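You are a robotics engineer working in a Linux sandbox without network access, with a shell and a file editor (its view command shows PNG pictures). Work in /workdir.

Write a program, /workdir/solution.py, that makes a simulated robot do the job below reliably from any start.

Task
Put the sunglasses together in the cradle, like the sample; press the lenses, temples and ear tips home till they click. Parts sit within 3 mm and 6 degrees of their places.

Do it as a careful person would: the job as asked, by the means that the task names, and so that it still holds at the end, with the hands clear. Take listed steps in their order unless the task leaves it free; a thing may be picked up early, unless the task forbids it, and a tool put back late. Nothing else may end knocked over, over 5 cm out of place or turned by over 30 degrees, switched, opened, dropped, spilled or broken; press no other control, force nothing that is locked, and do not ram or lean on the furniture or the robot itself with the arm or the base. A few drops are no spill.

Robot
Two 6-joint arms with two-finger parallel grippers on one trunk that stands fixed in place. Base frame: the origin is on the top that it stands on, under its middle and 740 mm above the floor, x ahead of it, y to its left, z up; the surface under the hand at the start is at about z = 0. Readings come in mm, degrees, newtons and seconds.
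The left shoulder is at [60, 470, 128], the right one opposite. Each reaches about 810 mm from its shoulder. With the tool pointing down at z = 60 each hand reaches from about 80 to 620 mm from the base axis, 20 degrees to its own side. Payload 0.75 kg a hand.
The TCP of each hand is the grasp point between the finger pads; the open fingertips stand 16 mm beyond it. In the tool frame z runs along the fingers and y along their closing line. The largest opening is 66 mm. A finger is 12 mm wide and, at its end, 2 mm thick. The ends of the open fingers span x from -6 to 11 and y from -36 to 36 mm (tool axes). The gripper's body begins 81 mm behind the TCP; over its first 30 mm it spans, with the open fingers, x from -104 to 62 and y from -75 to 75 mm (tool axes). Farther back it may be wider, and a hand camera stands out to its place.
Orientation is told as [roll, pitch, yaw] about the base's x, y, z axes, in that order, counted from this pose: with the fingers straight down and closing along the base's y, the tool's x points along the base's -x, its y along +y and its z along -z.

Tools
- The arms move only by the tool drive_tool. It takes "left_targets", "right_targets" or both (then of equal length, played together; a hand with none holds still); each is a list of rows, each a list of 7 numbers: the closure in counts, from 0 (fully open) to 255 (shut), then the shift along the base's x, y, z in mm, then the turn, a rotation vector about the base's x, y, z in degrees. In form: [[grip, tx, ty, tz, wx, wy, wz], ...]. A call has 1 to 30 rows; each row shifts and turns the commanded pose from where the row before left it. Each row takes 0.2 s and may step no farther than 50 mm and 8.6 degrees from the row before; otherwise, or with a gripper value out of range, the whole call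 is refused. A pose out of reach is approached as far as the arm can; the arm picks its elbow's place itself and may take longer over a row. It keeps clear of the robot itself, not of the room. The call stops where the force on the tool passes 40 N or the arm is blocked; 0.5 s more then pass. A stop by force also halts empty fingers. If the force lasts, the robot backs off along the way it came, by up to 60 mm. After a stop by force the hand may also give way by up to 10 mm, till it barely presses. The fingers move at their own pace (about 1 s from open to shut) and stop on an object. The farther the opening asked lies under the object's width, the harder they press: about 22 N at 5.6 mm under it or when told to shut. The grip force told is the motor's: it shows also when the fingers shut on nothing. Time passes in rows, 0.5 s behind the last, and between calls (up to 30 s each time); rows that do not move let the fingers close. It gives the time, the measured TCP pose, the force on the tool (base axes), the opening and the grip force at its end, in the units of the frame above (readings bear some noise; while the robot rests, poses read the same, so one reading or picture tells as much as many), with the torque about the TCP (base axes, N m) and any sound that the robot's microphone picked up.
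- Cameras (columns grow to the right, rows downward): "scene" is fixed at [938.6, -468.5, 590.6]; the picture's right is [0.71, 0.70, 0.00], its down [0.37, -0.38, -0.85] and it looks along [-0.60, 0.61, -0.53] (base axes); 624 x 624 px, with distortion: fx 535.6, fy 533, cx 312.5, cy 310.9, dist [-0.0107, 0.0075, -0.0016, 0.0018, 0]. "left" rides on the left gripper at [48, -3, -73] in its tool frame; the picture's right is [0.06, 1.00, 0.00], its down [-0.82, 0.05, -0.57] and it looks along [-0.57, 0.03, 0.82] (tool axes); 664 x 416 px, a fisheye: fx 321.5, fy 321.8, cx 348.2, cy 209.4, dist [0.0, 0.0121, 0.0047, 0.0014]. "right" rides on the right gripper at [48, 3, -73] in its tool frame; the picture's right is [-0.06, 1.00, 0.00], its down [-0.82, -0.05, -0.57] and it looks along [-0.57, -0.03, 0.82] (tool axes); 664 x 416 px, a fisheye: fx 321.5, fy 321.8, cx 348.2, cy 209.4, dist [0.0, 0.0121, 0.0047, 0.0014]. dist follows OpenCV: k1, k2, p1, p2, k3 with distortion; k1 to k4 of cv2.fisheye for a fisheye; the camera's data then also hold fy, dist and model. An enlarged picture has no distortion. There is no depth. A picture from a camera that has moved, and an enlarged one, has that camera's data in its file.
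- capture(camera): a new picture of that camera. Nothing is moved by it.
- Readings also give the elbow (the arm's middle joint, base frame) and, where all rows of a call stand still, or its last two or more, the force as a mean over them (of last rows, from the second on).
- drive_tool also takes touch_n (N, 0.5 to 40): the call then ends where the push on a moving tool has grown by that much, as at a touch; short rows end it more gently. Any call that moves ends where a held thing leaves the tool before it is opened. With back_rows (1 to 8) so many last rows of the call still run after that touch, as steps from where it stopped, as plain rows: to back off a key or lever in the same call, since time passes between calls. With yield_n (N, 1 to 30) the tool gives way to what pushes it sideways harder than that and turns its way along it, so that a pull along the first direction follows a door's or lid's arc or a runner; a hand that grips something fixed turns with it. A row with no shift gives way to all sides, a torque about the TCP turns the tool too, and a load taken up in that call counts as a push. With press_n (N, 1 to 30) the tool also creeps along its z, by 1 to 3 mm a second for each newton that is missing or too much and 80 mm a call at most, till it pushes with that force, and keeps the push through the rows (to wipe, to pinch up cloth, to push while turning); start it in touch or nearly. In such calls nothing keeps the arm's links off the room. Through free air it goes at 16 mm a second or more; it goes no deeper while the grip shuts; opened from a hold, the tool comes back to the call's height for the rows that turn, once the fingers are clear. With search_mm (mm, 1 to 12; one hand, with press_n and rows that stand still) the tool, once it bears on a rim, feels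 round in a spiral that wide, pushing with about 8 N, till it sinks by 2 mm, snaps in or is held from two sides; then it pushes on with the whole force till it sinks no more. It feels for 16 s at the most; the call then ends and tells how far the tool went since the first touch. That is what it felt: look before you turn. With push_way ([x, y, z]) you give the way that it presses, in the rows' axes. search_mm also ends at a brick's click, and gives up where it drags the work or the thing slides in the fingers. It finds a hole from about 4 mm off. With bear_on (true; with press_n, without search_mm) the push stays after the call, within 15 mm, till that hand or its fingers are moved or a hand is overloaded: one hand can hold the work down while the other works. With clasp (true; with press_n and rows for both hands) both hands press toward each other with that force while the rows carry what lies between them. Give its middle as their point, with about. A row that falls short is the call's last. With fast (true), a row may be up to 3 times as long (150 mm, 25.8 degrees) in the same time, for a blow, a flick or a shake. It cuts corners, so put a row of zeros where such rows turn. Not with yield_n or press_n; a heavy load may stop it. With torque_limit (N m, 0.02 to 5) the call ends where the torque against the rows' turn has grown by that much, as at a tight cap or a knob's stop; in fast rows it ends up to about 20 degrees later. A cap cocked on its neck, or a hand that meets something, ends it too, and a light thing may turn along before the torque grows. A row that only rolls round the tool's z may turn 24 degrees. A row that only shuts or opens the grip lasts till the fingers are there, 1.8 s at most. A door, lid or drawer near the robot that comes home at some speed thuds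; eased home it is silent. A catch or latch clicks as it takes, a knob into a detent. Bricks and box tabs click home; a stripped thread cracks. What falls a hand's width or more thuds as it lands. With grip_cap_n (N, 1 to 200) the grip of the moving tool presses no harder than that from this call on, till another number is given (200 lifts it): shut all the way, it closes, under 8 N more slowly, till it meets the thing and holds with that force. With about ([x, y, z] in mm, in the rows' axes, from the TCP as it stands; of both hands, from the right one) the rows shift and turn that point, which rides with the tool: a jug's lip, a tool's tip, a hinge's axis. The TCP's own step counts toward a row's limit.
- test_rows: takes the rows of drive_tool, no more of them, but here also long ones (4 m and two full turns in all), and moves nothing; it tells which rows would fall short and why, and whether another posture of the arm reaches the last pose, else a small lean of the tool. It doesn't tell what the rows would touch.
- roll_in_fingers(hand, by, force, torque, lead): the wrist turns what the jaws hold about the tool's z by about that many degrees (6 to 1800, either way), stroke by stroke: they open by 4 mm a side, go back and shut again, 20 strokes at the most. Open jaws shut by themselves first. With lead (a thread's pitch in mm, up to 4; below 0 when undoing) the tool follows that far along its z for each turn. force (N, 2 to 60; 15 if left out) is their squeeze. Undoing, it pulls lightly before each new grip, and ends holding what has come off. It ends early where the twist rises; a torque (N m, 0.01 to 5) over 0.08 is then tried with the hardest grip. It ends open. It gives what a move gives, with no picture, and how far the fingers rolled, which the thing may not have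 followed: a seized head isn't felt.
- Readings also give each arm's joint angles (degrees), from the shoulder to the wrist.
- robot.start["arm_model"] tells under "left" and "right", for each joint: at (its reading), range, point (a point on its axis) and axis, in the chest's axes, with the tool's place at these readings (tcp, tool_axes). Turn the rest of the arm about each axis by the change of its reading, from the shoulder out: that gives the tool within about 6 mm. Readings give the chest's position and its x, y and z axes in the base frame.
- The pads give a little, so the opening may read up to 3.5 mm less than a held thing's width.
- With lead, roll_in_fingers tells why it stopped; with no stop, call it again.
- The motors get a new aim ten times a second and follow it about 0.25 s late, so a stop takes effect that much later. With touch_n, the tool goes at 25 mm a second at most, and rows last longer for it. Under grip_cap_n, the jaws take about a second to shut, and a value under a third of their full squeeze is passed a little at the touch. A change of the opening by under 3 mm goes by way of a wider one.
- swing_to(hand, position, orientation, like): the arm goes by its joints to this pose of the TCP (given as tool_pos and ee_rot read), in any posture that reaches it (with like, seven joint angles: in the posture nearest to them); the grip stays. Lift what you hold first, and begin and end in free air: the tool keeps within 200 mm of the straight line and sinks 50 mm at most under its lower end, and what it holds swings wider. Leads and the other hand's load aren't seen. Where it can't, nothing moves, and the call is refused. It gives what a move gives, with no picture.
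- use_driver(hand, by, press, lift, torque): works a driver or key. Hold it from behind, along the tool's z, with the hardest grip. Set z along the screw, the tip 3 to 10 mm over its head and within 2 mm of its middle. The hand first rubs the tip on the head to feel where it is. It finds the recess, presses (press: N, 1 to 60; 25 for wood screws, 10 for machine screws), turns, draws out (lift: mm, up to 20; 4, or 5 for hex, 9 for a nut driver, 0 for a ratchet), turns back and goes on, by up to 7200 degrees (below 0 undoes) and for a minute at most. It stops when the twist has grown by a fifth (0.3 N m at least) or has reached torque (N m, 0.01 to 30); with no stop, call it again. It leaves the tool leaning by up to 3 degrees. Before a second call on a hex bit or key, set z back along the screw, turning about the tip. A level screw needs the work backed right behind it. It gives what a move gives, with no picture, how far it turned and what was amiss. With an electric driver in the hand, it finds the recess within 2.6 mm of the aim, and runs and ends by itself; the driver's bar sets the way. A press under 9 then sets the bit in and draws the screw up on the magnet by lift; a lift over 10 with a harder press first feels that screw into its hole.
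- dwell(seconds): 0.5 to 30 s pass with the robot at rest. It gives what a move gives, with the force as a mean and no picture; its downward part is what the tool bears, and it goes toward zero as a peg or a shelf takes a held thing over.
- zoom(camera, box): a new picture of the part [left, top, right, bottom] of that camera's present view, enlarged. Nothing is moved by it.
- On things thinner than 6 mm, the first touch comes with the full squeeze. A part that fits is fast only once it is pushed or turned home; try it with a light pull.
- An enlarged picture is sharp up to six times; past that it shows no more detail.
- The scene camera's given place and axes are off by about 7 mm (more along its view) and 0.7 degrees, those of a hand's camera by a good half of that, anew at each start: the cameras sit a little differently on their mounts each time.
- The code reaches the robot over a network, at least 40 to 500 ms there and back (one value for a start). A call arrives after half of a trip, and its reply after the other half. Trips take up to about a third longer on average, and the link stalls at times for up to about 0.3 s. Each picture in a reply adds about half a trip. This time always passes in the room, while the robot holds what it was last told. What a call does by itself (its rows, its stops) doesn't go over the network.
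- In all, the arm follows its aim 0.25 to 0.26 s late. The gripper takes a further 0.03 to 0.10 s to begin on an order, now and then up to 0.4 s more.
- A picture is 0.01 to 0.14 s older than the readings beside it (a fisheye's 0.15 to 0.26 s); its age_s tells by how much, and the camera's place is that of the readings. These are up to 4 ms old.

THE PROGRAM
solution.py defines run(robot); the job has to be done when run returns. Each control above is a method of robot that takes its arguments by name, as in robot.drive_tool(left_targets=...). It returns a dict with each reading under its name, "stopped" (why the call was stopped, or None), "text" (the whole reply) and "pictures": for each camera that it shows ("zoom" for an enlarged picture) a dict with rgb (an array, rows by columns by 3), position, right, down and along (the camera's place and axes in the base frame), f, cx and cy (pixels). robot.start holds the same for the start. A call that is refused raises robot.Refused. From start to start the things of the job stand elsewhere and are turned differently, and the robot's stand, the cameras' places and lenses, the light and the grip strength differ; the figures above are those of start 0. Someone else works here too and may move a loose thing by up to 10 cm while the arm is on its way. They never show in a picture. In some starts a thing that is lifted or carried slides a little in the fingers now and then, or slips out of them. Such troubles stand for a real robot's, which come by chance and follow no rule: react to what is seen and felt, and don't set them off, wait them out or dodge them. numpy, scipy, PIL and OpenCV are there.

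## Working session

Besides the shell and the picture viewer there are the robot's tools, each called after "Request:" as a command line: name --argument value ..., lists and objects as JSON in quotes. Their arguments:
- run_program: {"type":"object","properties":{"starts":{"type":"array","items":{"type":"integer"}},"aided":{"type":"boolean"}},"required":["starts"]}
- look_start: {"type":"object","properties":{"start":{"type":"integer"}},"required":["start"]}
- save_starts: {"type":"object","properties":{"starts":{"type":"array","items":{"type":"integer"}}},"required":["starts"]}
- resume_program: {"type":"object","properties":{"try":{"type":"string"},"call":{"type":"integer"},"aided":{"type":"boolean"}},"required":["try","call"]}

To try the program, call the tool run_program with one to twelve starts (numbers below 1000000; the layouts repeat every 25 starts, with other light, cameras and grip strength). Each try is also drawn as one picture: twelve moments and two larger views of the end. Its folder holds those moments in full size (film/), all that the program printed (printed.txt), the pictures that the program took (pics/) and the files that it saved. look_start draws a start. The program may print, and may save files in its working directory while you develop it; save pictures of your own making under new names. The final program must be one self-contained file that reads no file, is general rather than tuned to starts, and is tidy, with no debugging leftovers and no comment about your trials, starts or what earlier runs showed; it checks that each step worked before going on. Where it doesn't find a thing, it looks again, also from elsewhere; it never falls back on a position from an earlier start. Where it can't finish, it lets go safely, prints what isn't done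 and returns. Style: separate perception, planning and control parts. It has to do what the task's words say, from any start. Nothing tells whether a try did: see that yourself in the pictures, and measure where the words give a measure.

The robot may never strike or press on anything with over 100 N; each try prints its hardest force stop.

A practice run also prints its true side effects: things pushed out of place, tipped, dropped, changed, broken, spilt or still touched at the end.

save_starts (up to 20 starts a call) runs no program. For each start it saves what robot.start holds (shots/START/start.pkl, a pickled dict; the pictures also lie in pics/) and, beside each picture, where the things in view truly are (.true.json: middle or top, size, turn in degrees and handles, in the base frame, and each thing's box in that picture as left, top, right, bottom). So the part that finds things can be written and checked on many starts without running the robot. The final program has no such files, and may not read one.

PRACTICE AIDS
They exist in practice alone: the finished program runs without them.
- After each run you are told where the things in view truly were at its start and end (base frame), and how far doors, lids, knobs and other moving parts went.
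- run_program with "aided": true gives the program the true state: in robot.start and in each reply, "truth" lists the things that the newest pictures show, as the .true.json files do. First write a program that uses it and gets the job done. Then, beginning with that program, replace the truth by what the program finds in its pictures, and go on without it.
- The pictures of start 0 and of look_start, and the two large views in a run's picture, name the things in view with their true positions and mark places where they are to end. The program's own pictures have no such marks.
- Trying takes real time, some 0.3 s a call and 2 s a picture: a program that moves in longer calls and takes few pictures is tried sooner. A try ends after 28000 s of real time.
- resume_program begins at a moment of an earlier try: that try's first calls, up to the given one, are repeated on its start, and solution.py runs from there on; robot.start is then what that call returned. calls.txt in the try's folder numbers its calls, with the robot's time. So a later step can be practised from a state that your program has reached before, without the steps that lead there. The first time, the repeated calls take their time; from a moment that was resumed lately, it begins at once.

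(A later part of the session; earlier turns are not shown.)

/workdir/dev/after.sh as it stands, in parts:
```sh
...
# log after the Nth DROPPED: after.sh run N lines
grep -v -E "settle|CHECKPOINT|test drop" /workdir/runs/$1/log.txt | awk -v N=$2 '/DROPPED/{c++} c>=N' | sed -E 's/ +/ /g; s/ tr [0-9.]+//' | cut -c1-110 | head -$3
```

```bash
cd /workdir && grep -v -E "settle|CHECKPOINT" runs/034_start158/log.txt | awk '/TRANSFER right temple/{c++} c>=1' | sed -E 's/ +/ /g; s/ tr [0-9.]+//' | cut -c1-130 | head -75
```

```text
TRANSFER right temple left 10.8 -45 6.43 frame move
 [176] l sees right temple 1.00 n147 [0.07 0.75 1.44] [-0.3 -0. 0.1]
 [180] l sees right temple 0.70 n198 [-0.21 0.07 0.47] [ 0. 0. -0.]
 [180] l sees right temple 0.66 n198 [-0.16 0.04 0.89] [ 0. -0.1 0.3]
 [180] l sees right temple 0.63 n188 [0.92 0.07 0.92] [ 0.2 -0.8 -3.6]
 crept [ 0.4 -0.2 -0.6]
 width 9.2
 [186] l sees right temple 0.77 n100 [ 1.39 -3.86 0.08] [-2.7 -2.9 0.3]
 [192] l load right temple True 0.93 | 0.76 0.92 | 0.76 0.92 5 [-2.29 0.36 5.96] [ 1. 1.5 -1.1] 8.4 sd 1.2
right temple: it has slid in the fingers
TRANSFER right temple left 9.4 -41 2.78 frame move
 [198] l load right temple True 0.87 | 0.86 0.89 | 0.85 0.91 5 [1.24 0.1 0.68] [-1.1 2.6 -0.1] 8.4 sd 1.1
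 [200] l sees frame 0.88 n114 [-2.32 -1.02 -1.43] [-0.4 0.4 -0. ]
 [203] l sees frame 0.64 n84 [-0.44 0.09 -0.27] [-0. -0. -0.]
 [203] l sees frame 0.60 n86 [-0.76 0.02 -0.36] [-0.4 -0.9 -0.1]
 [203] l sees frame 0.61 n87 [-0.57 0.1 -0.15] [-0.1 0.1 -0.1]
right temple: the left hand does not get to its place
TRANSFER right temple left 9.4 -39 5.13 frame move
 [225] l load right temple True 0.94 | 0.63 0.90 | 0.10 0.03 67 [-2.85 -1.35 -0.83] [ 3. -5.7 2.1] 8.4 sd 0.6
right temple: it has slid in the fingers
TRANSFER right temple left 9.4 -45 4.41 frame move
 [232] l load right temple True 0.96 | 0.81 0.93 | 0.81 0.93 5 [2.84 1.5 0.87] [-3.4 6.2 -2.6] 8.4 sd 0.7
right temple: it has slid in the fingers
TRANSFER right temple left 9.4 -38 5.25 frame move
 [239] l load right temple True 0.92 | 0.65 0.90 | 0.09 0.02 67 [-2.71 -1.11 -1.15] [ 3.8 -6.2 1.6] 8.4 sd 0.6
right temple: it has slid in the fingers
TRANSFER right temple left 9.4 -44 4.46 frame move
 [246] l load right temple True 0.93 | 0.73 0.95 | 0.73 0.95 71 [2.22 0.69 0.37] [-3.1 5.1 -1.2] 8.4 sd 0.6
 [248] l sees frame 0.64 n149 [-0.1 -0.02 -0.27] [ 0. 0. -0.]
 [248] l sees frame 0.63 n150 [-0.08 0.02 -0.59] [-0.2 0.2 -0.1]
 [248] l sees frame 0.63 n150 [-0.09 0.03 -0.49] [-0.1 0.1 -0.1]
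 [251] l sees frame 0.63 n90 [0.09 0.04 0.1 ] [ 0. 0. -0.]
 [251] l sees frame 0.64 n90 [ 0.12 0.11 -0.06] [-0.1 0.2 -0. ]
 [251] l sees frame 0.64 n90 [ 0.13 0.12 -0.09] [-0. 0.2 -0. ]
 lower (0, 0) [ 1.96 -0.38 4.43]
 lower (0, 0) [ 2.38 -0.05 1.92]
 press 2 [ 2.8 -0.64 1.54]
 press 4 [ 2.57 -0.62 1.58]
 press 7 [2.11 0.29 1.27]
 press 10 [1.2 3.22 0.99]
 press 14 [0.48 6.77 0.57]
right temple: the push misses its seat
TRANSFER right temple left 9.4 -39 6.26 None move
 [267] l load right temple True | 0.77 0.94 | 0.77 0.94 4 [-2.75 -1.28 -0.17] [2.1 1.1 2. ] 8.0 sd 1.6
 lower (0, 0) [ 0.41 -0.56 0.4 ]
 [280] l sees right temple 0.86 n150 [-2.48 1.16 -1.06] [-0.6 -0.8 -0.5]
TRANSFER right temple left 12.8 50 4.12 frame move
 [284] l sees right temple 1.00 n182 [ 1.84 -0.84 -2.53] [ 0.3 -0. 0. ]
 [288] l sees right temple 0.95 n216 [ 0.01 -0.2 0.22] [0.1 0.3 0.1]
 crept [ 0.5 0.4 -0.2]
 width 11.6
 [294] l sees right temple 0.12! n103 [-0. 1.37 0. ] [ 6.5 -0. 0.2]
right temple: it has slipped out of the fingers
 [295] EXTRA ['stopped in row 1 (left hand): the held thing left the tool; the commanded pose is now the measured one'] stopped in
 [309] l confirm right temple True score 0.96 1.00 1.00 1.00 1.00 1.00 55 [190. 185. 11.] 105 96
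 [318] l confirm right temple True score 0.97 1.00 1.00 1.00 1.00 1.00 59 [190. 183. 9.] 100 99
TRANSFER right temple left 11.9 60 5.33 frame move
 [322] l sees right temple 0.92 n176 [ 3.69 -0.01 -0.12] [-0. -3.4 -0.6]
 [326] l sees right temple 1.00 n221 [-0.63 -0.07 -0.1 ] [-0. -0. 0.]
 crept [-0.2 -0.1 -0. ]
 width 11.2
 [332] l sees right temple 0.99 n186 [-0.71 -0.56 -0.14] [-0.6 0.1 0. ]
 [337] l load right temple True 0.89 | 0.99 0.89 | 0.99 0.89 5 [ 0.3 -0.03 0.02] [ 0. -1.1 0.2] 11.2 sd 0.5
 [339] l sees frame 1.00 n43 [-0.26 -0. -0.12] [ 0.1 0.1 -0.1]
 [342] l sees frame 0.94 n144 [ 0.36 0.08 -0.05] [-0.1 0.1 -0.1]
 lower (0, 0) [0.32 0.17 4.69]
 lower (0, 0) [-0.11 0.21 1.73]
 [350] EXTRA ['heard: snap'] None
 press 2 [-0.38 -0.2 1.33]
 press 4 [-0.43 0.28 0.38]
 [355] l sees right temple 1.00 n204 [-0.42 -0.25 -0.01] [ 0.2 0.8 -0. ]
TRANSFER left temple left 5.5 15 2.81 frame move
 [359] l sees left temple 0.95 n195 [-1.14 0.06 -0.29] [ 0. 0.1 -0.1]
 [363] l sees left temple 1.00 n259 [ 0.23 -0.38 -0.13] [-0.2 0. -0.1]
 crept [-0.5 -0.1 -1.8]
```

```bash
cd /workdir; ls; wc -l src/*; cat dev/build.sh; cat src/g_eyes.py
```

```text
dev
pics
runs
shots
solution.py
src
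start0
   111 src/a_geometry.py
   106 src/a_shape.py
    90 src/b_robot.py
   227 src/c_things.py
   276 src/d_edges.py
    58 src/d_search.py
    65 src/e_belief.py
   139 src/f_world.py
   218 src/g_eyes.py
   265 src/h_plan.py
   170 src/k_arm.py
   480 src/m_job.py
  2205 total
#!/bin/bash
cd /workdir; cat src/*.py dev/aid.py dev/h.py "$@" > solution.py; python3 -c "import ast;ast.parse(open('/workdir/solution.py').read())"
@dataclass
class Match:
    """How well a pose of a thing explains a picture, and a snapshot of the world with the thing there."""
    merit: float
    support: float
    distinct: bool
    pose: np.ndarray
    snapshot: tuple


class Eyes:
    """Takes pictures of things and corrects the world by them."""

    def __init__(self, robot, world):
        self.robot, self.world = robot, world
        self.views = {name: Picture(data) for name, data in robot.start["pictures"].items()}

    def enlarge(self, camera, points, margin):
        """A picture that reaches a margin beyond those points that are in view."""
        view, local = self.views[camera], carry(inverse(self.world.camera(camera).pose), points)
        local = local[(local[:, 2] > 0.62 * np.linalg.norm(local, axis=1)) & view.holds(view.project(local))]
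        local = local if len(local) else np.array([30 * Z])
        flat = local[:, :2] / local[:, 2:]
        middle = (flat.min(0) + flat.max(0)) / 2
        half = max(np.ptp(flat, axis=0).max() / 2 + margin / local[:, 2].mean(), view.size[0] / view.focal[0] / 12)
        corners = np.sort(view.project(np.c_[oblong(*middle, half, half), np.ones(4)]), axis=0)
        frame = corners[1:3].clip(0, view.size).ravel().tolist()
        # A picture is older than its readings, so the arm has to rest first.
        self.world.note(self.robot.dwell(seconds=0.5))
        return Picture(self.robot.zoom(camera=camera, box=frame)["pictures"]["zoom"])

    def corners(self, names):
        return np.vstack([carry(self.world.pose(name), SHAPES[name].coloured) for name in names])

    def unsureness(self, camera, name):
        """The standard deviation, in mm, of a thing's place before a camera."""
        doubt = self.world.belief.doubt(self.world.camera(camera).inverse() @ self.world.estimate(name))
        return np.sqrt(np.linalg.eigvalsh(doubt[:3, :3])[-1])

    def look(self, camera, name, points=None, margin=10.0):
        """Take a picture of a thing, or of some points on it, and fit it."""
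        points = self.corners([name]) if points is None else points
        return self.fit(camera, self.enlarge(camera, points, margin + 2.5 * self.unsureness(camera, name)), name)

    def look_at_fingers(self, side):
        """Learn from a hand's fingers how its camera is mounted. Tells whether they were seen clearly."""
        tips, before = FINGERTIP + np.outer((-0.5, 0.5), Y) * self.world.openings[side], self.world.snapshot()
        picture = self.enlarge(side, carry(self.world.tool(side), tips), 24)
        picture.rgb = np.maximum(picture.rgb, 0.4 * np.percentile(picture.rgb, 75))  # blots out the fingers' inner edges
        clear = self.fit(side, picture, side).support > 0.85
        if not clear:
            self.world.restore(before)
        return clear

    def fit(self, camera, picture, name):
        """Fit a thing to a picture and, if it is found, learn from that."""
        world, placed = self.world, self._placed(camera, name)
        shape, where = placed[0]
        middle = shape.centres.mean(0)
        ray = middle - inverse(where)[:3, 3]
        world.belief.assume("misfit", pose(), spread(0, 0))
        across = 0.08 + norm(ray) * (0.0008 if camera in SIDES else 0.00015)
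        world.belief.loosen("misfit", spread((across, across, 0.004 * norm(ray)), (0.3, 0.3, 0.1)), pose(facing(ray), middle))
        estimate = world.camera(camera).inverse() @ world.estimate(name) @ world.belief["misfit"]
        fit, before = Fit(picture, placed, world.belief.doubt(estimate)), world.snapshot()
        if fit.in_view:
            world.belief.learn(estimate, fit.twist, fit.information)
            fit.polish(self._placed(camera, name)[1:])
            world.restore(before)
        if fit.found:
            world.belief.learn(estimate, fit.twist, fit.information)
        return fit

    def track(self, camera, name, points=None, margin=10.0):
        """Look at a thing that may have shifted a little, by itself or with what it is on.
        False if it should be in view and is not."""
        world, before = self.world, self.world.snapshot()
        fit, base = self.look(camera, name, points, margin), world.parents[name]
        if fit.support > 0.7 or not fit.in_view:
            return True
        results = [(max(fit.support + 0.15, 0.68), fit.found, world.snapshot())]
        plays = [(name, PARTS[name].play)] if name in PARTS else []
        root = world.root(name)
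        for loose in (plays, plays + [(root, spread(4, 6) if root in PARTS else spread((4, 4, 0), (0, 0, 2)))]):
            world.restore(before)
            for thing, doubt in loose:
                world.belief.loosen(thing, doubt)
            results.append((self.fit(camera, fit.picture, name).support - 0.02 * len(loose), True, world.snapshot()))
        _, found, best = max(results, key=lambda result: result[0])
        world.restore(best)
        # A tall part seen end on shows little of itself; the part that it stands on vouches for it.
        if not found and base in PARTS and PARTS[name].tall:
            return self.fit(camera, fit.picture, base).found and self.fit(camera, fit.picture, name).support > 0.35
        return found

    def look_at_load(self, side, landmarks):
        """Look at how a part lies in a hand and tell whether it is seen. The hand's camera sees a tall part's distance
        badly, so the scene camera looks at that too, and at some things near it."""
        world, name = self.world, self.world.load(side)
        views = {side: self.enlarge(side, self.corners([name]), 14)}
        if PARTS[name].tall:
            views["scene"] = self.enlarge("scene", self.corners([name, *landmarks]), 20)
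            for landmark in landmarks:
                self.fit("scene", views["scene"], landmark)
        before, held, down = world.snapshot(), shifted(world.belief.poses[name], -FINGERTIP), -world.tool(side)[2, :3] * (1, 0, 1)

        def trial(give, swing=0, sink=0, roll=0):
            """Fit the part as if it had swung, sunk and rolled between the fingers, give or take some mm."""
            world.restore(before)
            world.belief.poses[name] = pose(turn(Y * swing * DEG), FINGERTIP + sink * down) @ held @ pose(turn(Z * roll * DEG))
            pinch = inverse(world.belief.poses[name]) @ pose(None, FINGERTIP)
            if sink and SHAPES[name].distances(pinch[None, :3, 3]) > 5:
                return -1, [], before
            world.belief.loosen(name, give * spread((1, 0.3, 1), (1, 2.5, 1)), pinch)
            world.belief.loosen(name, give / 3 * PARTS[name].play * (0, 0, 0, 0, 0, 1))
            fits = [self.fit(camera, picture, name) for camera, picture in views.items()]
            evidence = sum(fit.evidence for fit in fits) * (0.8 if swing or sink or roll else 1)
            return evidence, [fit for fit in fits if fit.found], world.snapshot()

        best = unmoved = trial(3)
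        if not any(fit.support > 0.75 and fit.picture is views[side] for fit in unmoved[1]):
            slides = list(itertools.product(range(-84, 85, 14), range(0, 41, 8)))
            slides += [(0, 0, roll) for roll in range(24, 360, 24) if PARTS[name].kind == "ear tip"]
            best = max([unmoved] + [trial(3, *slide) for slide in slides], key=lambda result: result[0])
        if best is unmoved and best[1]:
            closer = trial(min(max(fit.travel() for fit in best[1]), 3))
            best = closer if closer[0] > 0.8 * best[0] else best
        seen = any(fit.support > 0.62 for fit in best[1])
        world.restore(best[2] if seen else before)
        return seen

    def _placed(self, camera, name):
        eye, bodies = inverse(self.world.camera(camera).pose), self.world.bodies()
        bodies.pop((camera, "hand"), None)
        if name in PARTS and self.world.parents[name] is None:
            # A loose part's height is not known well enough to tell that what it lies on hides it.
            bodies = {key: body for key, body in bodies.items() if key not in ("cradle", "lens tray", "temple tray")}
        return [(shape, eye @ frame) for shape, frame in [bodies.pop(name), *bodies.values()]]

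    def search(self, camera, names, least_score, *within):
        """Look for things anywhere in a camera's view, or within a circle. Tells which were found."""
        world, missing, view = self.world, list(names), None
        world.note(self.robot.dwell(seconds=0.5))
        picture = Picture(self.robot.capture(camera=camera)["pictures"][camera])
        for name in names:
            view = view or self._table_view(camera, picture, missing)
            beyond = [(np.zeros(2), 50)] + [(linkage.shoulder, 100) for linkage in world.linkages.values()]
            if name != "sample" and "sample" in world.parents:
                beyond.append((world.pose("sample")[:2, 3], 55))
            guesses = self._guesses(view, name, view.zone(list(within), beyond))
            for _ in range(2):
                if name in missing and guesses and guesses[0][0] > least_score:
                    near = [norm(difference(frame, guesses[0][1])[:2]) < 110 for _, frame in guesses]
                    if self._confirm(camera, name, list(itertools.compress(guesses, near))):
                        missing, view = [other for other in missing if other != name], None
                    guesses = list(itertools.compress(guesses, np.logical_not(near)))
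        return [name for name in names if name not in missing]

    def _table_view(self, camera, picture, missing):
        """The view from above, without the camera's own fingers and the things that are known."""
        world, eye = self.world, self.world.camera(camera).pose
        sought = [member for name in missing for member in world.family(name)]
        known = [(SHAPES[name], inverse(eye) @ world.pose(name)) for name in world.parents if name not in sought]
        own = [(fingers(world.openings[camera]), inverse(eye) @ world.tool(camera))] if camera in SIDES else []
        colours = {colour for name in sought for colour in SHAPES[name].colours} - {PLAIN, STROKE}
        masks = picture.cover(own, 6), picture.cover(known, 2)
        return TableView(picture, eye, *masks, picture.cover(known, 2, colours) if set(sought) <= set(PARTS) else masks[1])

    def _guesses(self, view, name, zone):
        """Scores and poses of a thing, with all that is on it, the best first."""
        world, before, guesses = self.world, self.world.snapshot(), []
        for rest in resting_poses(name):
            rest = shifted(rest, 5 * Z * (name in PARTS))
            world.lay(name, rest)
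            marks = [(kind, carry(world.pose(member), points)) for member in world.family(name)
                     for kind, points in MARKS.get(member, ()) if kind != CLEAR or member not in world.parents.values()]
            guesses += [(score, place @ rest) for score, place in view.candidates(marks, zone)]
        world.restore(before)
        if name in PARTS:
            guesses = [(score, world.raised(name, frame, view.eye[:3, 3])) for score, frame in guesses]
        return sorted(guesses, key=lambda guess: -guess[0])

    def _confirm(self, camera, name, guesses):
        """Try scored poses of a thing on closer pictures, and keep the one that fits best. The best poses of a part
        are fitted anew, those of a tall one also rolled about its length."""
        matches = self._matches(camera, name, [guess for guess in guesses if guess[0] > 0.7 * guesses[0][0]])
        if name in PARTS and name in self.world.parents and matches[0].support > 0.35:
            for step in (45, 360) if PARTS[name].tall else (360,):
                frames = [match.pose for match in matches[:4]] + [self.world.pose(name)]
                matches = self._matches(camera, name, [(0, frame @ pose(turn(Z * roll * DEG)))
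                                                       for frame in frames for roll in range(0, 360, step)])
        sure = name == "sample" or matches[0].support > 0.65 and matches[0].distinct
        if sure:
            self.world.restore(matches[0].snapshot)
        return sure

    def _matches(self, camera, name, guesses):
        """Fit scored poses of a thing to a picture of the first one. The best match comes first."""
        world, before, matches = self.world, self.world.snapshot(), []
        world.lay(name, guesses[0][1])
        members = [member for member in world.family(name) if member in MARKS]
        picture = self.enlarge(camera, self.corners(members), 15)
        for score, frame in guesses:
            world.lay(name, frame)
            middle = world.estimate(name) @ pose(frame[:3, :3].T, SHAPES[name].centres.mean(0))
            world.belief.learn(world.camera(camera).inverse() @ middle, np.zeros(6), np.diag(spread((7, 7, 20), (40, 40, 6)) ** -2))
            fits = [self.fit(camera, picture, member) for member in members]
            support = np.average([fit.support for fit in fits], weights=[len(fit.outline.points) + 1 for fit in fits])
            merit, distinct = support + score / 2, True
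            if name in PARTS:
                contrast, frame = fits[0].contrast, world.camera(camera).pose @ fits[0].pose
                whole = picture.holds(picture.project(carry(fits[0].pose, SHAPES[name].coloured))).mean()
                merit, distinct = support + fits[0].hints + contrast + whole / 3, contrast > 0.25 and whole > 0.6
            matches.append(Match(merit, support, distinct, frame, world.snapshot()))
            world.restore(before)
        return sorted(matches, key=lambda match: -match.merit)
```

```bash
cd /workdir; cat src/m_job.py
```

```text
# ======================================================================================
# Control: the job.
# ======================================================================================

class Changed(Trouble):
    """Things are no longer as the plan took them to be."""


class GiveUp(Exception):
    """The job cannot be finished."""


class Job:
    """Mounts the parts one by one, and tries again where a step has not worked."""

    TRIES = 45
    MOST_TWIST = 3 * DEG
    KINDS = ["frame", "lens", "temple", "ear tip"]
    SURVEY = [(280, 330), (400, 90), (270, 190), (160, 130), (150, 280), (0, 240)]
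    SECOND_SURVEY = [(380, 400), (400, 200), (300, 40), (180, 30), (80, 180), (-40, 330), (-60, 160)]
    FEELING = [(0, 0), (0, 0), (0, 1.3), (0, -1.3), (0.9, 0), (-0.9, 0), (0, 2.6), (0, -2.6)]

    def __init__(self, robot):
        self.world = World(robot.start)
        self.eyes = Eyes(robot, self.world)
        self.arms = {side: Arm(robot, self.world, side) for side in SIDES}
        self.mounted, self.lost, self.failed = [], [], []
        self.stuck = self.latched_before = self.pops_before = 0

    def run(self):
        try:
            self.prepare()
            for _ in range(self.TRIES):
                with contextlib.suppress(Changed):
                    if len(self.mounted) < len(PARTS):
                        self.step()
        except (Trouble, GiveUp) as trouble:
            print(f"Stopped: {trouble}.")
        for arm in self.arms.values():
            with contextlib.suppress(Trouble):
                self.empty_hand(arm)
                arm.park()
        if len(self.mounted) < len(PARTS):
            print("Not mounted:", ", ".join(name for name in PARTS if name not in self.mounted))
        elif not self.all_clicked():
            print("All parts are in their seats, but one was not heard to click home.")

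    def step(self):
        """Make one transfer of the part that comes next."""
        for arm in self.arms.values():
            self.note_slip(arm)
        while self.lost:
            self.find_again(self.lost.pop())
        names = [name for name in PARTS if name not in self.mounted]
        kind = min((PARTS[name].kind for name in names), key=self.KINDS.index)
        held = [name for name in names if self.world.parents[name] in SIDES]
        name = (held or easiest_order(self.world, [name for name in names if PARTS[name].kind == kind]))[0]
        if not held:
            self.visit(self.nearer_side(name), name)
        planner = Planner(self.world, name, self.failed)
        transfer = planner.next_transfer() if PARTS[name].kind == kind else planner.put_down()
        if held and transfer is None:
            self.let_go(self.arms[self.world.parents[name]])
        elif transfer is None:
            self.stuck += 1
            if self.stuck > 2:
                raise GiveUp(f"no arm can take the {name} to its seat")
            self.lost.append(name)
        elif self.attempt(self.move, transfer) and transfer.goal is PARTS[name].seat:
            self.mounted.append(name)
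            self.finish([other for other in self.mounted[::-1] if PARTS[other].kind == kind])

    def finish(self, names):
        """Press mounted parts anew till all have clicked and none sits twisted."""
        for name in 3 * names:
            twisted = PARTS[name].kind == "ear tip" and abs(yaw_of(self.world.belief.poses[name])) > self.MOST_TWIST
            if twisted or not self.all_clicked():
                if transfer := Planner(self.world, name, self.failed).search([], [PARTS[name].seat]):
                    self.attempt(self.press_again, transfer)

    def attempt(self, action, transfer):
        """Do something by a transfer and tell whether it has worked. If it has not, get the hand clear."""
        print('TRANSFER', transfer.name, transfer.side, round(transfer.grip.width, 1), round(np.arcsin(-transfer.grip.tool[2, 0]) / DEG), round(transfer.cost, 2), transfer.goal.parent, action.__name__)  # DEV
        self.latched_before, self.pops_before = self.world.latched, self.world.pops
        try:
            action(self.use(transfer.side), transfer)
            return True
        except Trouble as trouble:
            print(f"{transfer.name}: {trouble}")
            placed = self.clicked() or self.on_pin(transfer)
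            if placed:
                self.world.put(transfer.name, transfer.goal.parent, transfer.goal.pose, spread(0.3, 0.7))
            elif not isinstance(trouble, Changed) or self.lost == [transfer.name]:
                place = self.world.locate(transfer.goal) if self.world.load(transfer.side) else self.world.pose(transfer.name)
                self.failed.append(place @ transfer.grip.tool)
            self.draw_back(self.arms[transfer.side], transfer)
            return placed

    def on_pin(self, transfer):
        """Whether a part is an ear tip that sits deep on its pin. Lifting it from there could take the glasses along."""
        miss = difference(self.world.pose(transfer.name), self.world.locate(transfer.goal))
        return transfer.goal.depth == PIN_LENGTH and norm(miss[:3]) < 10

    def clicked(self):
        """Whether something has clicked home in the present attempt."""
        return self.world.latched > self.latched_before

    def all_clicked(self, *more):
        """Whether the mounted parts, and some more, have been heard to click. The frame has no click."""
        return self.world.latched >= len({*self.mounted, *more} - {"frame"})

    def use(self, side):
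        """An arm, with the other one out of its way."""
        self.arms[OTHER_SIDE[side]].park()
        return self.arms[side]

    def nearer_side(self, name):
        return SIDES[int(self.world.pose(name)[1, 3] < 0)]

    # Finding things.

    def prepare(self):
        """Find the things, and learn by them how the arms' readings err."""
        self.eyes.search("scene", ["sample"], 0.6)
        for arm in self.arms.values():
            arm.aim[1] -= 4 * DEG
            arm.anchor()
        for arm in self.arms.values():
            arm.park()
        for arm in self.arms.values():
            self.check_camera(arm)
        missing = [name for name in ("sample", "frame", "lens tray", "temple tray", "cradle") if name not in self.world.parents]
        missing = self.survey(missing, self.SURVEY, 0.7)
        if set(missing) - {"sample"}:
            missing = self.survey(missing, self.SECOND_SURVEY + self.SURVEY, 0.5)
        if set(missing) - {"sample"}:
            raise GiveUp("not found: " + ", ".join(missing))
        for side in SIDES:
            with contextlib.suppress(Changed):
                self.visit(side, "cradle")
            if not missing and side == self.nearer_side("sample") and self.face(side, self.world.pose("sample")[:2, 3], 340):
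                self.eyes.search(side, ["sample"], 0.6)
        self.arms[SIDES[-1]].park()
        for name in ("frame", "cradle"):
            self.eyes.look("scene", name)

    def check_camera(self, arm):
        """Look at the fingers, over another background if they do not show clearly."""
        seen = 0
        for x, y in self.SURVEY:
            for opening in (20, 50):
                arm.open_to(opening)
                seen += self.eyes.look_at_fingers(arm.side)
            if seen >= 2:
                break
            self.face(arm.side, (x, y * np.sign(arm.linkage.shoulder[1])), 340)
        arm.open_to(FULL_OPENING)

    def face(self, side, target, height, plumb=False):
        """Take a hand's camera over a point of the table. Tells whether it got there."""
        q = viewpoint(self.world, side, target, height, plumb)
        if q is not None:
            with contextlib.suppress(Trouble):
                self.use(side).travel(q)
                if not self.world.load(side):
                    self.arms[side].open_to(FULL_OPENING)
                return True
        return False

    def survey(self, names, targets, least_score):
        """Look over each arm's half of the table. Tells which things are still missing."""
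        for (side, way), (x, y) in itertools.product(zip(SIDES, (1, -1)), targets):
            if names and self.face(side, (x, y * way), 340):
                found = self.eyes.search(side, names, least_score)
                names = [name for name in names if name not in found]
        return names

    def seek(self, name, everywhere=False):
        """Look for a thing near its last place, and then everywhere if so told. Tells whether it was found."""
        last, side = self.world.pose(name)[:2, 3], self.nearer_side(name)
        sides = sorted((side, OTHER_SIDE[side]), key=lambda side: bool(self.world.load(side)))
        views = [(side, target) for side in sides for target in (last, *disc(*last, 90, 4))
                 if norm(target - self.world.linkages[side].shoulder[:2]) < 750]
        far = [np.array((x, y * way)) for x, y in self.SURVEY + self.SECOND_SURVEY for way in (1, -1) if everywhere]
        views += [(SIDES[int(target[1] < 0)], target) for target in sorted(far, key=lambda target: norm(target - last))]
        for side, target in views:
            before = self.world.snapshot()
            if self.face(side, target, 280) and self.eyes.search(side, [name], 0.55, (target, 200)):
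                side, spot = self.nearer_side(name), self.world.middle(name)
                if name not in PARTS or not self.face(side, spot, 170, plumb=True) or self.eyes.search(side, [name], 0.5, (spot, 50)):
                    return True
                self.world.restore(before)
        return False

    def find_again(self, name):
        """Look for a thing at its place, then for what it was on, and then for the thing by itself."""
        world, root = self.world, self.world.root(name)

        def in_place(least_support):
            side = self.nearer_side(name)
            if name == root or not self.face(side, world.pose(name)[:2, 3], 230):
                return False
            before = world.snapshot()
            seen = self.eyes.track(side, name) and max(self.eyes.look(eye, name).support for eye in (side, "scene")) > least_support
            if not seen:
                world.restore(before)
            return seen

        if not (in_place(0.75) or name != root and self.seek(root) and in_place(0.75)
                or self.seek(name) or in_place(0.5) or self.seek(name, everywhere=True)):
            raise GiveUp(f"the {name} is not found")
        self.mounted = [other for other in self.mounted if world.parents[other] is not None]

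    def visit(self, side, name):
        """Look at a thing from above if this arm does not know its place well; of things in one tray, at the clearest first."""
        world = self.world
        if self.eyes.unsureness(side, name) > 4 and self.face(side, world.pose(name)[:2, 3], 230):
            for other in world.family("temple tray"):
                if world.parents[name] == "temple tray" and other != name and other.endswith("ear tip"):
                    self.eyes.look(side, other)
            self.see(side, name)

    def see(self, side, name, points=None, margin=10.0):
        if not self.eyes.track(side, name, points, margin):
            self.lost.append(name)
            raise Changed(f"the {name} is not seen where it was")

    # Handling parts.

    def move(self, arm, transfer):
        """Take a part to a transfer's goal, and press it home if that is its seat."""
        world, name, seat = self.world, transfer.name, PARTS[transfer.name].seat
        if not world.load(arm.side):
            self.approach(arm, transfer)
            self.lift(arm, transfer)
        if not any(self.lower(arm, transfer, offset) for offset in self.FEELING):
            raise Trouble("it does not go into its place")
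        if transfer.goal is not seat:
            self.release(arm, transfer, spread(1.5, 3))
        elif PARTS[name].kind in ("frame", "lens"):
            self.release(arm, transfer, spread((1.2, 1.2, 0.3), (0.5, 0.5, 2)))
        if transfer.goal is seat and name != "frame":
            self.press_home(arm, transfer)
            return
        arm.glide(backed(arm.tool, transfer.grip.retreat))
        self.see(arm.side, name)
        if transfer.goal is seat and norm(difference(world.belief.poses[name], seat.pose) / spread((3, 3, 1.5), (2, 1.2, 5))) > 1:
            raise Trouble("it does not lie flat between the pegs")

    def press_again(self, arm, transfer):
        self.approach(arm, transfer)
        self.press_home(arm, transfer)

    def draw_back(self, arm, transfer):
        """Get a hand clear after a trouble, with the part if it still holds it."""
        world, grip = self.world, transfer.grip
        near = norm(difference(arm.tool, world.pose(transfer.name) @ grip.tool)[:3])
        with contextlib.suppress(Trouble):
            arm.relax()
        self.note_slip(arm)
        with contextlib.suppress(Trouble):
            if not world.load(arm.side):
                arm.open_to(max(world.openings[arm.side], grip.width + 10))
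                arm.glide(backed(arm.tool, max(grip.retreat - near, 5)))
        with contextlib.suppress(Trouble):
            arm.glide(shifted(arm.tool, Z * 30), 5)

    def note_slip(self, arm):
        if self.world.load(arm.side) and self.world.openings[arm.side] < 2:
            self.lose(self.world.load(arm.side))

    def lose(self, name):
        """A part that has left the fingers is taken to be in the place below them, or else on the table."""
        world, spot = self.world, self.world.pose(name)[:3, 3]
        world.lay(name, shifted(resting_poses(name)[0], spot * (1, 1, 0)))
        for place, reach in ((PARTS[name].store, (60, 60, 150)), (PARTS[name].seat, (8, 8, 70))):
            if place and norm((spot - world.locate(place)[:3, 3]) / reach) < 1:
                world.put(name, place.parent, place.pose, spread((1, 1, 3), 2))
        self.lost.append(name)

    def empty_hand(self, arm):
        world = self.world
        for _ in range(3):
            if transfer := world.load(arm.side) and Planner(world, world.load(arm.side), self.failed).put_down():
                self.attempt(self.move, transfer)
        if world.load(arm.side):
            self.let_go(arm)

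    def let_go(self, arm):
        """Open a hand just above a free place of the table, for a part that cannot be set down in any planned way."""
        world, name = self.world, self.world.load(arm.side)
        places = Planner(world, name).free_places(resting_poses(name))
        targets = sorted((place.pose[:2, 3] for place in places), key=lambda target: norm(target - arm.linkage.shoulder[:2]))
        if not any(self.face(arm.side, target, 200) for target in targets):
            arm.park()
        for _ in range(5):
            arm.glide(shifted(arm.tool, -Z * max(Room(world, arm.side).gap(arm.joints) - 4, 0)))
        arm.open_to(FULL_OPENING)
        self.lose(name)
        arm.glide(shifted(arm.tool, Z * 60))

    def widest(self, arm, transfer, q):
        """How far to open round a part, so that some room is left behind the fingers."""
        room, width = Room(self.world, arm.side, transfer.name, other_arm=False), transfer.grip.width
        gaps = {slack: min(3, *(room.gaps(q, width + share * slack)[0] for share in (1, 1.5))) for slack in (17, 13, 9, 6)}
        return width + next(slack for slack, gap in gaps.items() if gap > max(gaps.values()) - 0.7)

    def approach(self, arm, transfer):
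        """Bring the open fingers round a part."""
        name, side, grip = transfer.name, arm.side, transfer.grip

        def grasp():
            return self.world.pose(name) @ grip.tool

        self.visit(side, name)
        arm.open_to(self.widest(arm, transfer, arm.posture(grasp())))
        arm.travel(arm.posture(backed(grasp(), grip.retreat)))
        self.see(side, name, margin=20)
        arm.glide(backed(grasp(), grip.retreat - 12))
        arm.glide(backed(grasp(), 14))
        self.see(side, name)
        arm.settle(carry(backed(grasp(), 5), FINGERTIP), FINGERTIP, (1.5, 1.5, 2.5))
        arm.settle(carry(grasp(), FINGERTIP), FINGERTIP, (1.8, 1.8, 0.9))

    def lift(self, arm, transfer):
        world, name, side = self.world, transfer.name, arm.side
        spot, opening = carry(world.pose(name) @ transfer.grip.tool, FINGERTIP), world.openings[side]
        arm.open_to(0)
        print('   crept', (carry(arm.tool, FINGERTIP) - spot).round(1))  # DEV
        # The arm creeps while the fingers shut, and a lens has little height to spare.
        if PARTS[name].kind == "lens" and abs(carry(arm.tool, FINGERTIP)[2] - spot[2]) > 1.2:
            arm.open_to(opening)
            arm.settle(spot, FINGERTIP, (2.5, 2.5, 0.7))
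            arm.open_to(0)
        print('   width', world.openings[side])  # DEV
        if not -4 < world.openings[side] - transfer.grip.width < 2.5:
            raise Trouble("the fingers missed it")
        world.attach(name, side)
        give = spread((0.3, 1, 0.2), (2, 0.7, 2)) if PARTS[name].kind == "temple" else spread((0.7, 1.5, 0.4), (2, 2, 4))
        world.belief.loosen(name, give, transfer.grip.tool @ pose(None, FINGERTIP))
        arm.glide(shifted(arm.tool, Z * (transfer.origin.depth + 25)), 5)
        before = world.snapshot()
        if self.eyes.look(side, name).support < 0.68:
            world.restore(before)
            self.see_load(arm, transfer)

    def above(self, transfer, height):
        """The tool's pose with its load at a height over the goal."""
        return shifted(self.world.locate(transfer.goal), Z * height) @ inverse(self.world.belief.poses[transfer.name])

    def see_load(self, arm, transfer):
        if self.world.openings[arm.side] < 2:
            raise Changed("it has slipped out of the fingers")
        near = [name for name in ("frame", "left temple", "right temple") if self.world.parents[name] in ("cradle", "frame")
                and norm(difference(self.world.pose(name), arm.tool)[:2]) < 100]
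        if not self.eyes.look_at_load(arm.side, near):
            arm.glide(shifted(arm.tool, Z * 40))
            if not self.eyes.look_at_load(arm.side, near):
                self.let_go(arm)
                raise Changed("it is not seen how it lies in the fingers")
        if norm(difference(inverse(self.world.belief.poses[transfer.name]), transfer.grip.tool) / spread(5, 7)) > 1:
            raise Changed("it has slid in the fingers")

    def see_goal(self, arm, transfer, see):
        if transfer.goal.parent == "cradle":
            see(arm.side, "cradle", margin=5)
        elif transfer.goal.parent in PARTS:
            see(arm.side, transfer.goal.parent, self.world.locate(transfer.goal)[None, :3, 3], 45)
        elif transfer.goal.parent == "temple tray" and not self.eyes.look(arm.side, "temple tray").found:
            for name in self.world.family("temple tray")[1:]:
                see(arm.side, name)

    def lower(self, arm, transfer, offset):
        """Bring a held part over its place and lower it into it. Where it lands on the rim, lift it again."""
        world, goal = self.world, transfer.goal
        arm.travel(arm.posture(self.above(transfer, goal.depth + 35)))
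        self.see_load(arm, transfer)
        self.see_goal(arm, transfer, self.see)
        arm.glide(self.above(transfer, goal.depth + 9))
        self.see_goal(arm, transfer, self.eyes.track)
        engaged, play = max(goal.depth - 3, 2.5), 4.0
        if goal.parent == "frame" and PARTS[transfer.name].kind == "lens":
            # A lens goes into its rim only till the fingertips rest on that.
            tips = carry(inverse(world.belief.poses[transfer.name]), FINGERTIP + np.outer((-1, 1), X) * FINGERTIP_HALF_WIDTH)
            engaged, play = max(engaged, goal.depth + 0.8 - tips[:, 2].min()), 1.1
        nose, spot = world.belief.poses[transfer.name][:3, 3], carry(world.locate(goal), (*offset, 0))
        for _ in range(3):
            arm.settle(spot + Z * (goal.depth + 2.5), nose, (0.6, 0.6, 1.6))
            for deeper in (0, 1.5, 3, 5):
                arm.nudge(spot + Z * (min(engaged, goal.depth - 1) - 1.5 - deeper) - carry(arm.tool, nose), nose, may_touch=True)
                miss = carry(arm.tool, nose) - spot
                print('   lower', offset, miss.round(2))  # DEV
                strayed = norm(miss[:2]) > 1 and deeper == 0 and miss[2] > goal.depth - 2
                if miss[2] < engaged or strayed or self.clicked():
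                    break
            # A temple that has popped out would come along with an ear tip that is lifted from it.
            if miss[2] < engaged and norm(miss[:2]) < play or self.clicked() or world.pops > self.pops_before:
                return True
            for rise in (3, 4, 6):
                if carry(arm.tool, nose)[2] < spot[2] + goal.depth + 1:
                    arm.nudge(Z * (spot[2] + goal.depth + rise - carry(arm.tool, nose)[2]), nose, may_touch=True)
            if not strayed:
                break
        self.unsettle()
        arm.glide(self.above(transfer, goal.depth + 35))
        return False

    def unsettle(self):
        """The cradle and the frame in it may have been pushed a little."""
        self.world.belief.loosen("cradle", spread((0.3, 0.3, 0), (0, 0, 0.15)))
        if self.world.parents["frame"] == "cradle":
            self.world.belief.loosen("frame", spread((0.6, 0.6, 0.05), (0.1, 0.05, 0.5)))

    def release(self, arm, transfer, doubt):
        arm.open_to(self.widest(arm, transfer, arm.joints), relaxing=True)
        self.world.put(transfer.name, transfer.goal.parent, transfer.goal.pose, doubt)
        self.unsettle()

    # Pressing parts home.

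    def press_home(self, arm, transfer):
        lens = PARTS[transfer.name].kind == "lens"
        (self.press_lens if lens else self.press_gripped)(arm, transfer)
        with contextlib.suppress(Trouble):
            arm.glide(backed(arm.tool, transfer.grip.retreat))
            if PARTS[transfer.name].kind == "ear tip":
                # An ear tip may roll between the fingers, and so turn on its pin.
                self.world.belief.loosen(transfer.name, spread(0, (0, 0, 8)))
                self.eyes.look("scene", transfer.name)
            self.see(arm.side, "frame" if lens else transfer.name)

    def press(self, arm, name, spot, point):
        """Push harder and harder till all has clicked. Tells whether the part has clicked, or at least gone all the way."""
        for force in (2, 4, 7, 10, 14):
            arm.push(spot, point, force)
            miss = carry(arm.tool, point) - spot
            print('   press', force, miss.round(2))  # DEV
            astray = miss[2] < -2.5 or norm(miss[:2]) > 5
            if astray and not self.clicked():
                raise Trouble("the push misses its seat")
            if astray or self.all_clicked(name) and (miss[2] < 1.3 or force > 4) or miss[2] < 0.7 and force > 7:
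                break
        return self.clicked() or miss[2] < 0.7

    def press_gripped(self, arm, transfer):
        """Press a part in the fingers and let go while pressing. If it pops out then, grip and press it anew."""
        world, name, spot = self.world, transfer.name, self.world.locate(transfer.goal)[:3, 3]
        for _ in range(3):
            nose = carry(inverse(arm.tool), world.pose(name)[:3, 3])
            arm.open_to(0)
            twist = difference(world.locate(transfer.goal), world.pose(name))[5].clip(-20 * DEG, 20 * DEG)
            if abs(twist) > self.MOST_TWIST / 2 and PARTS[name].kind == "ear tip":
                arm.push(spot, nose, 4)
                arm.push(spot, nose, 4, twist)
            if not self.press(arm, name, spot, nose) and PARTS[name].kind == "temple" and world.load(arm.side):
                raise Trouble("it does not click")
            pops = world.pops
            self.release(arm, transfer, spread(0.3 if self.all_clicked(name) else (0.3, 0.3, 3), 0.7))
            if world.pops == pops:
                return
            with contextlib.suppress(Trouble):
                arm.settle(spot, nose, (0.8, 0.8, 3))

    def press_lens(self, arm, transfer):
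        """Press a lens that lies in its rim with the tips of the shut fingers."""
        spot = carry(self.world.pose(transfer.name), Z * LENS_THICKNESS)
        corner = FINGERTIP - X * FINGERTIP_HALF_WIDTH * np.tanh(20 * arm.tool[2, 0])
        arm.glide(shifted(arm.tool, Z * 16))
        arm.open_to(0)
        arm.settle(spot + Z * 5, corner, (2, 2, 2))
        clicked = self.press(arm, transfer.name, spot, corner)
        arm.relax()
        arm.glide(shifted(arm.tool, Z * 12))
        arm.open_to(FULL_OPENING - 10)
        if not clicked:
            raise Trouble("it does not click")


def run(robot):
    Job(robot).run()
```

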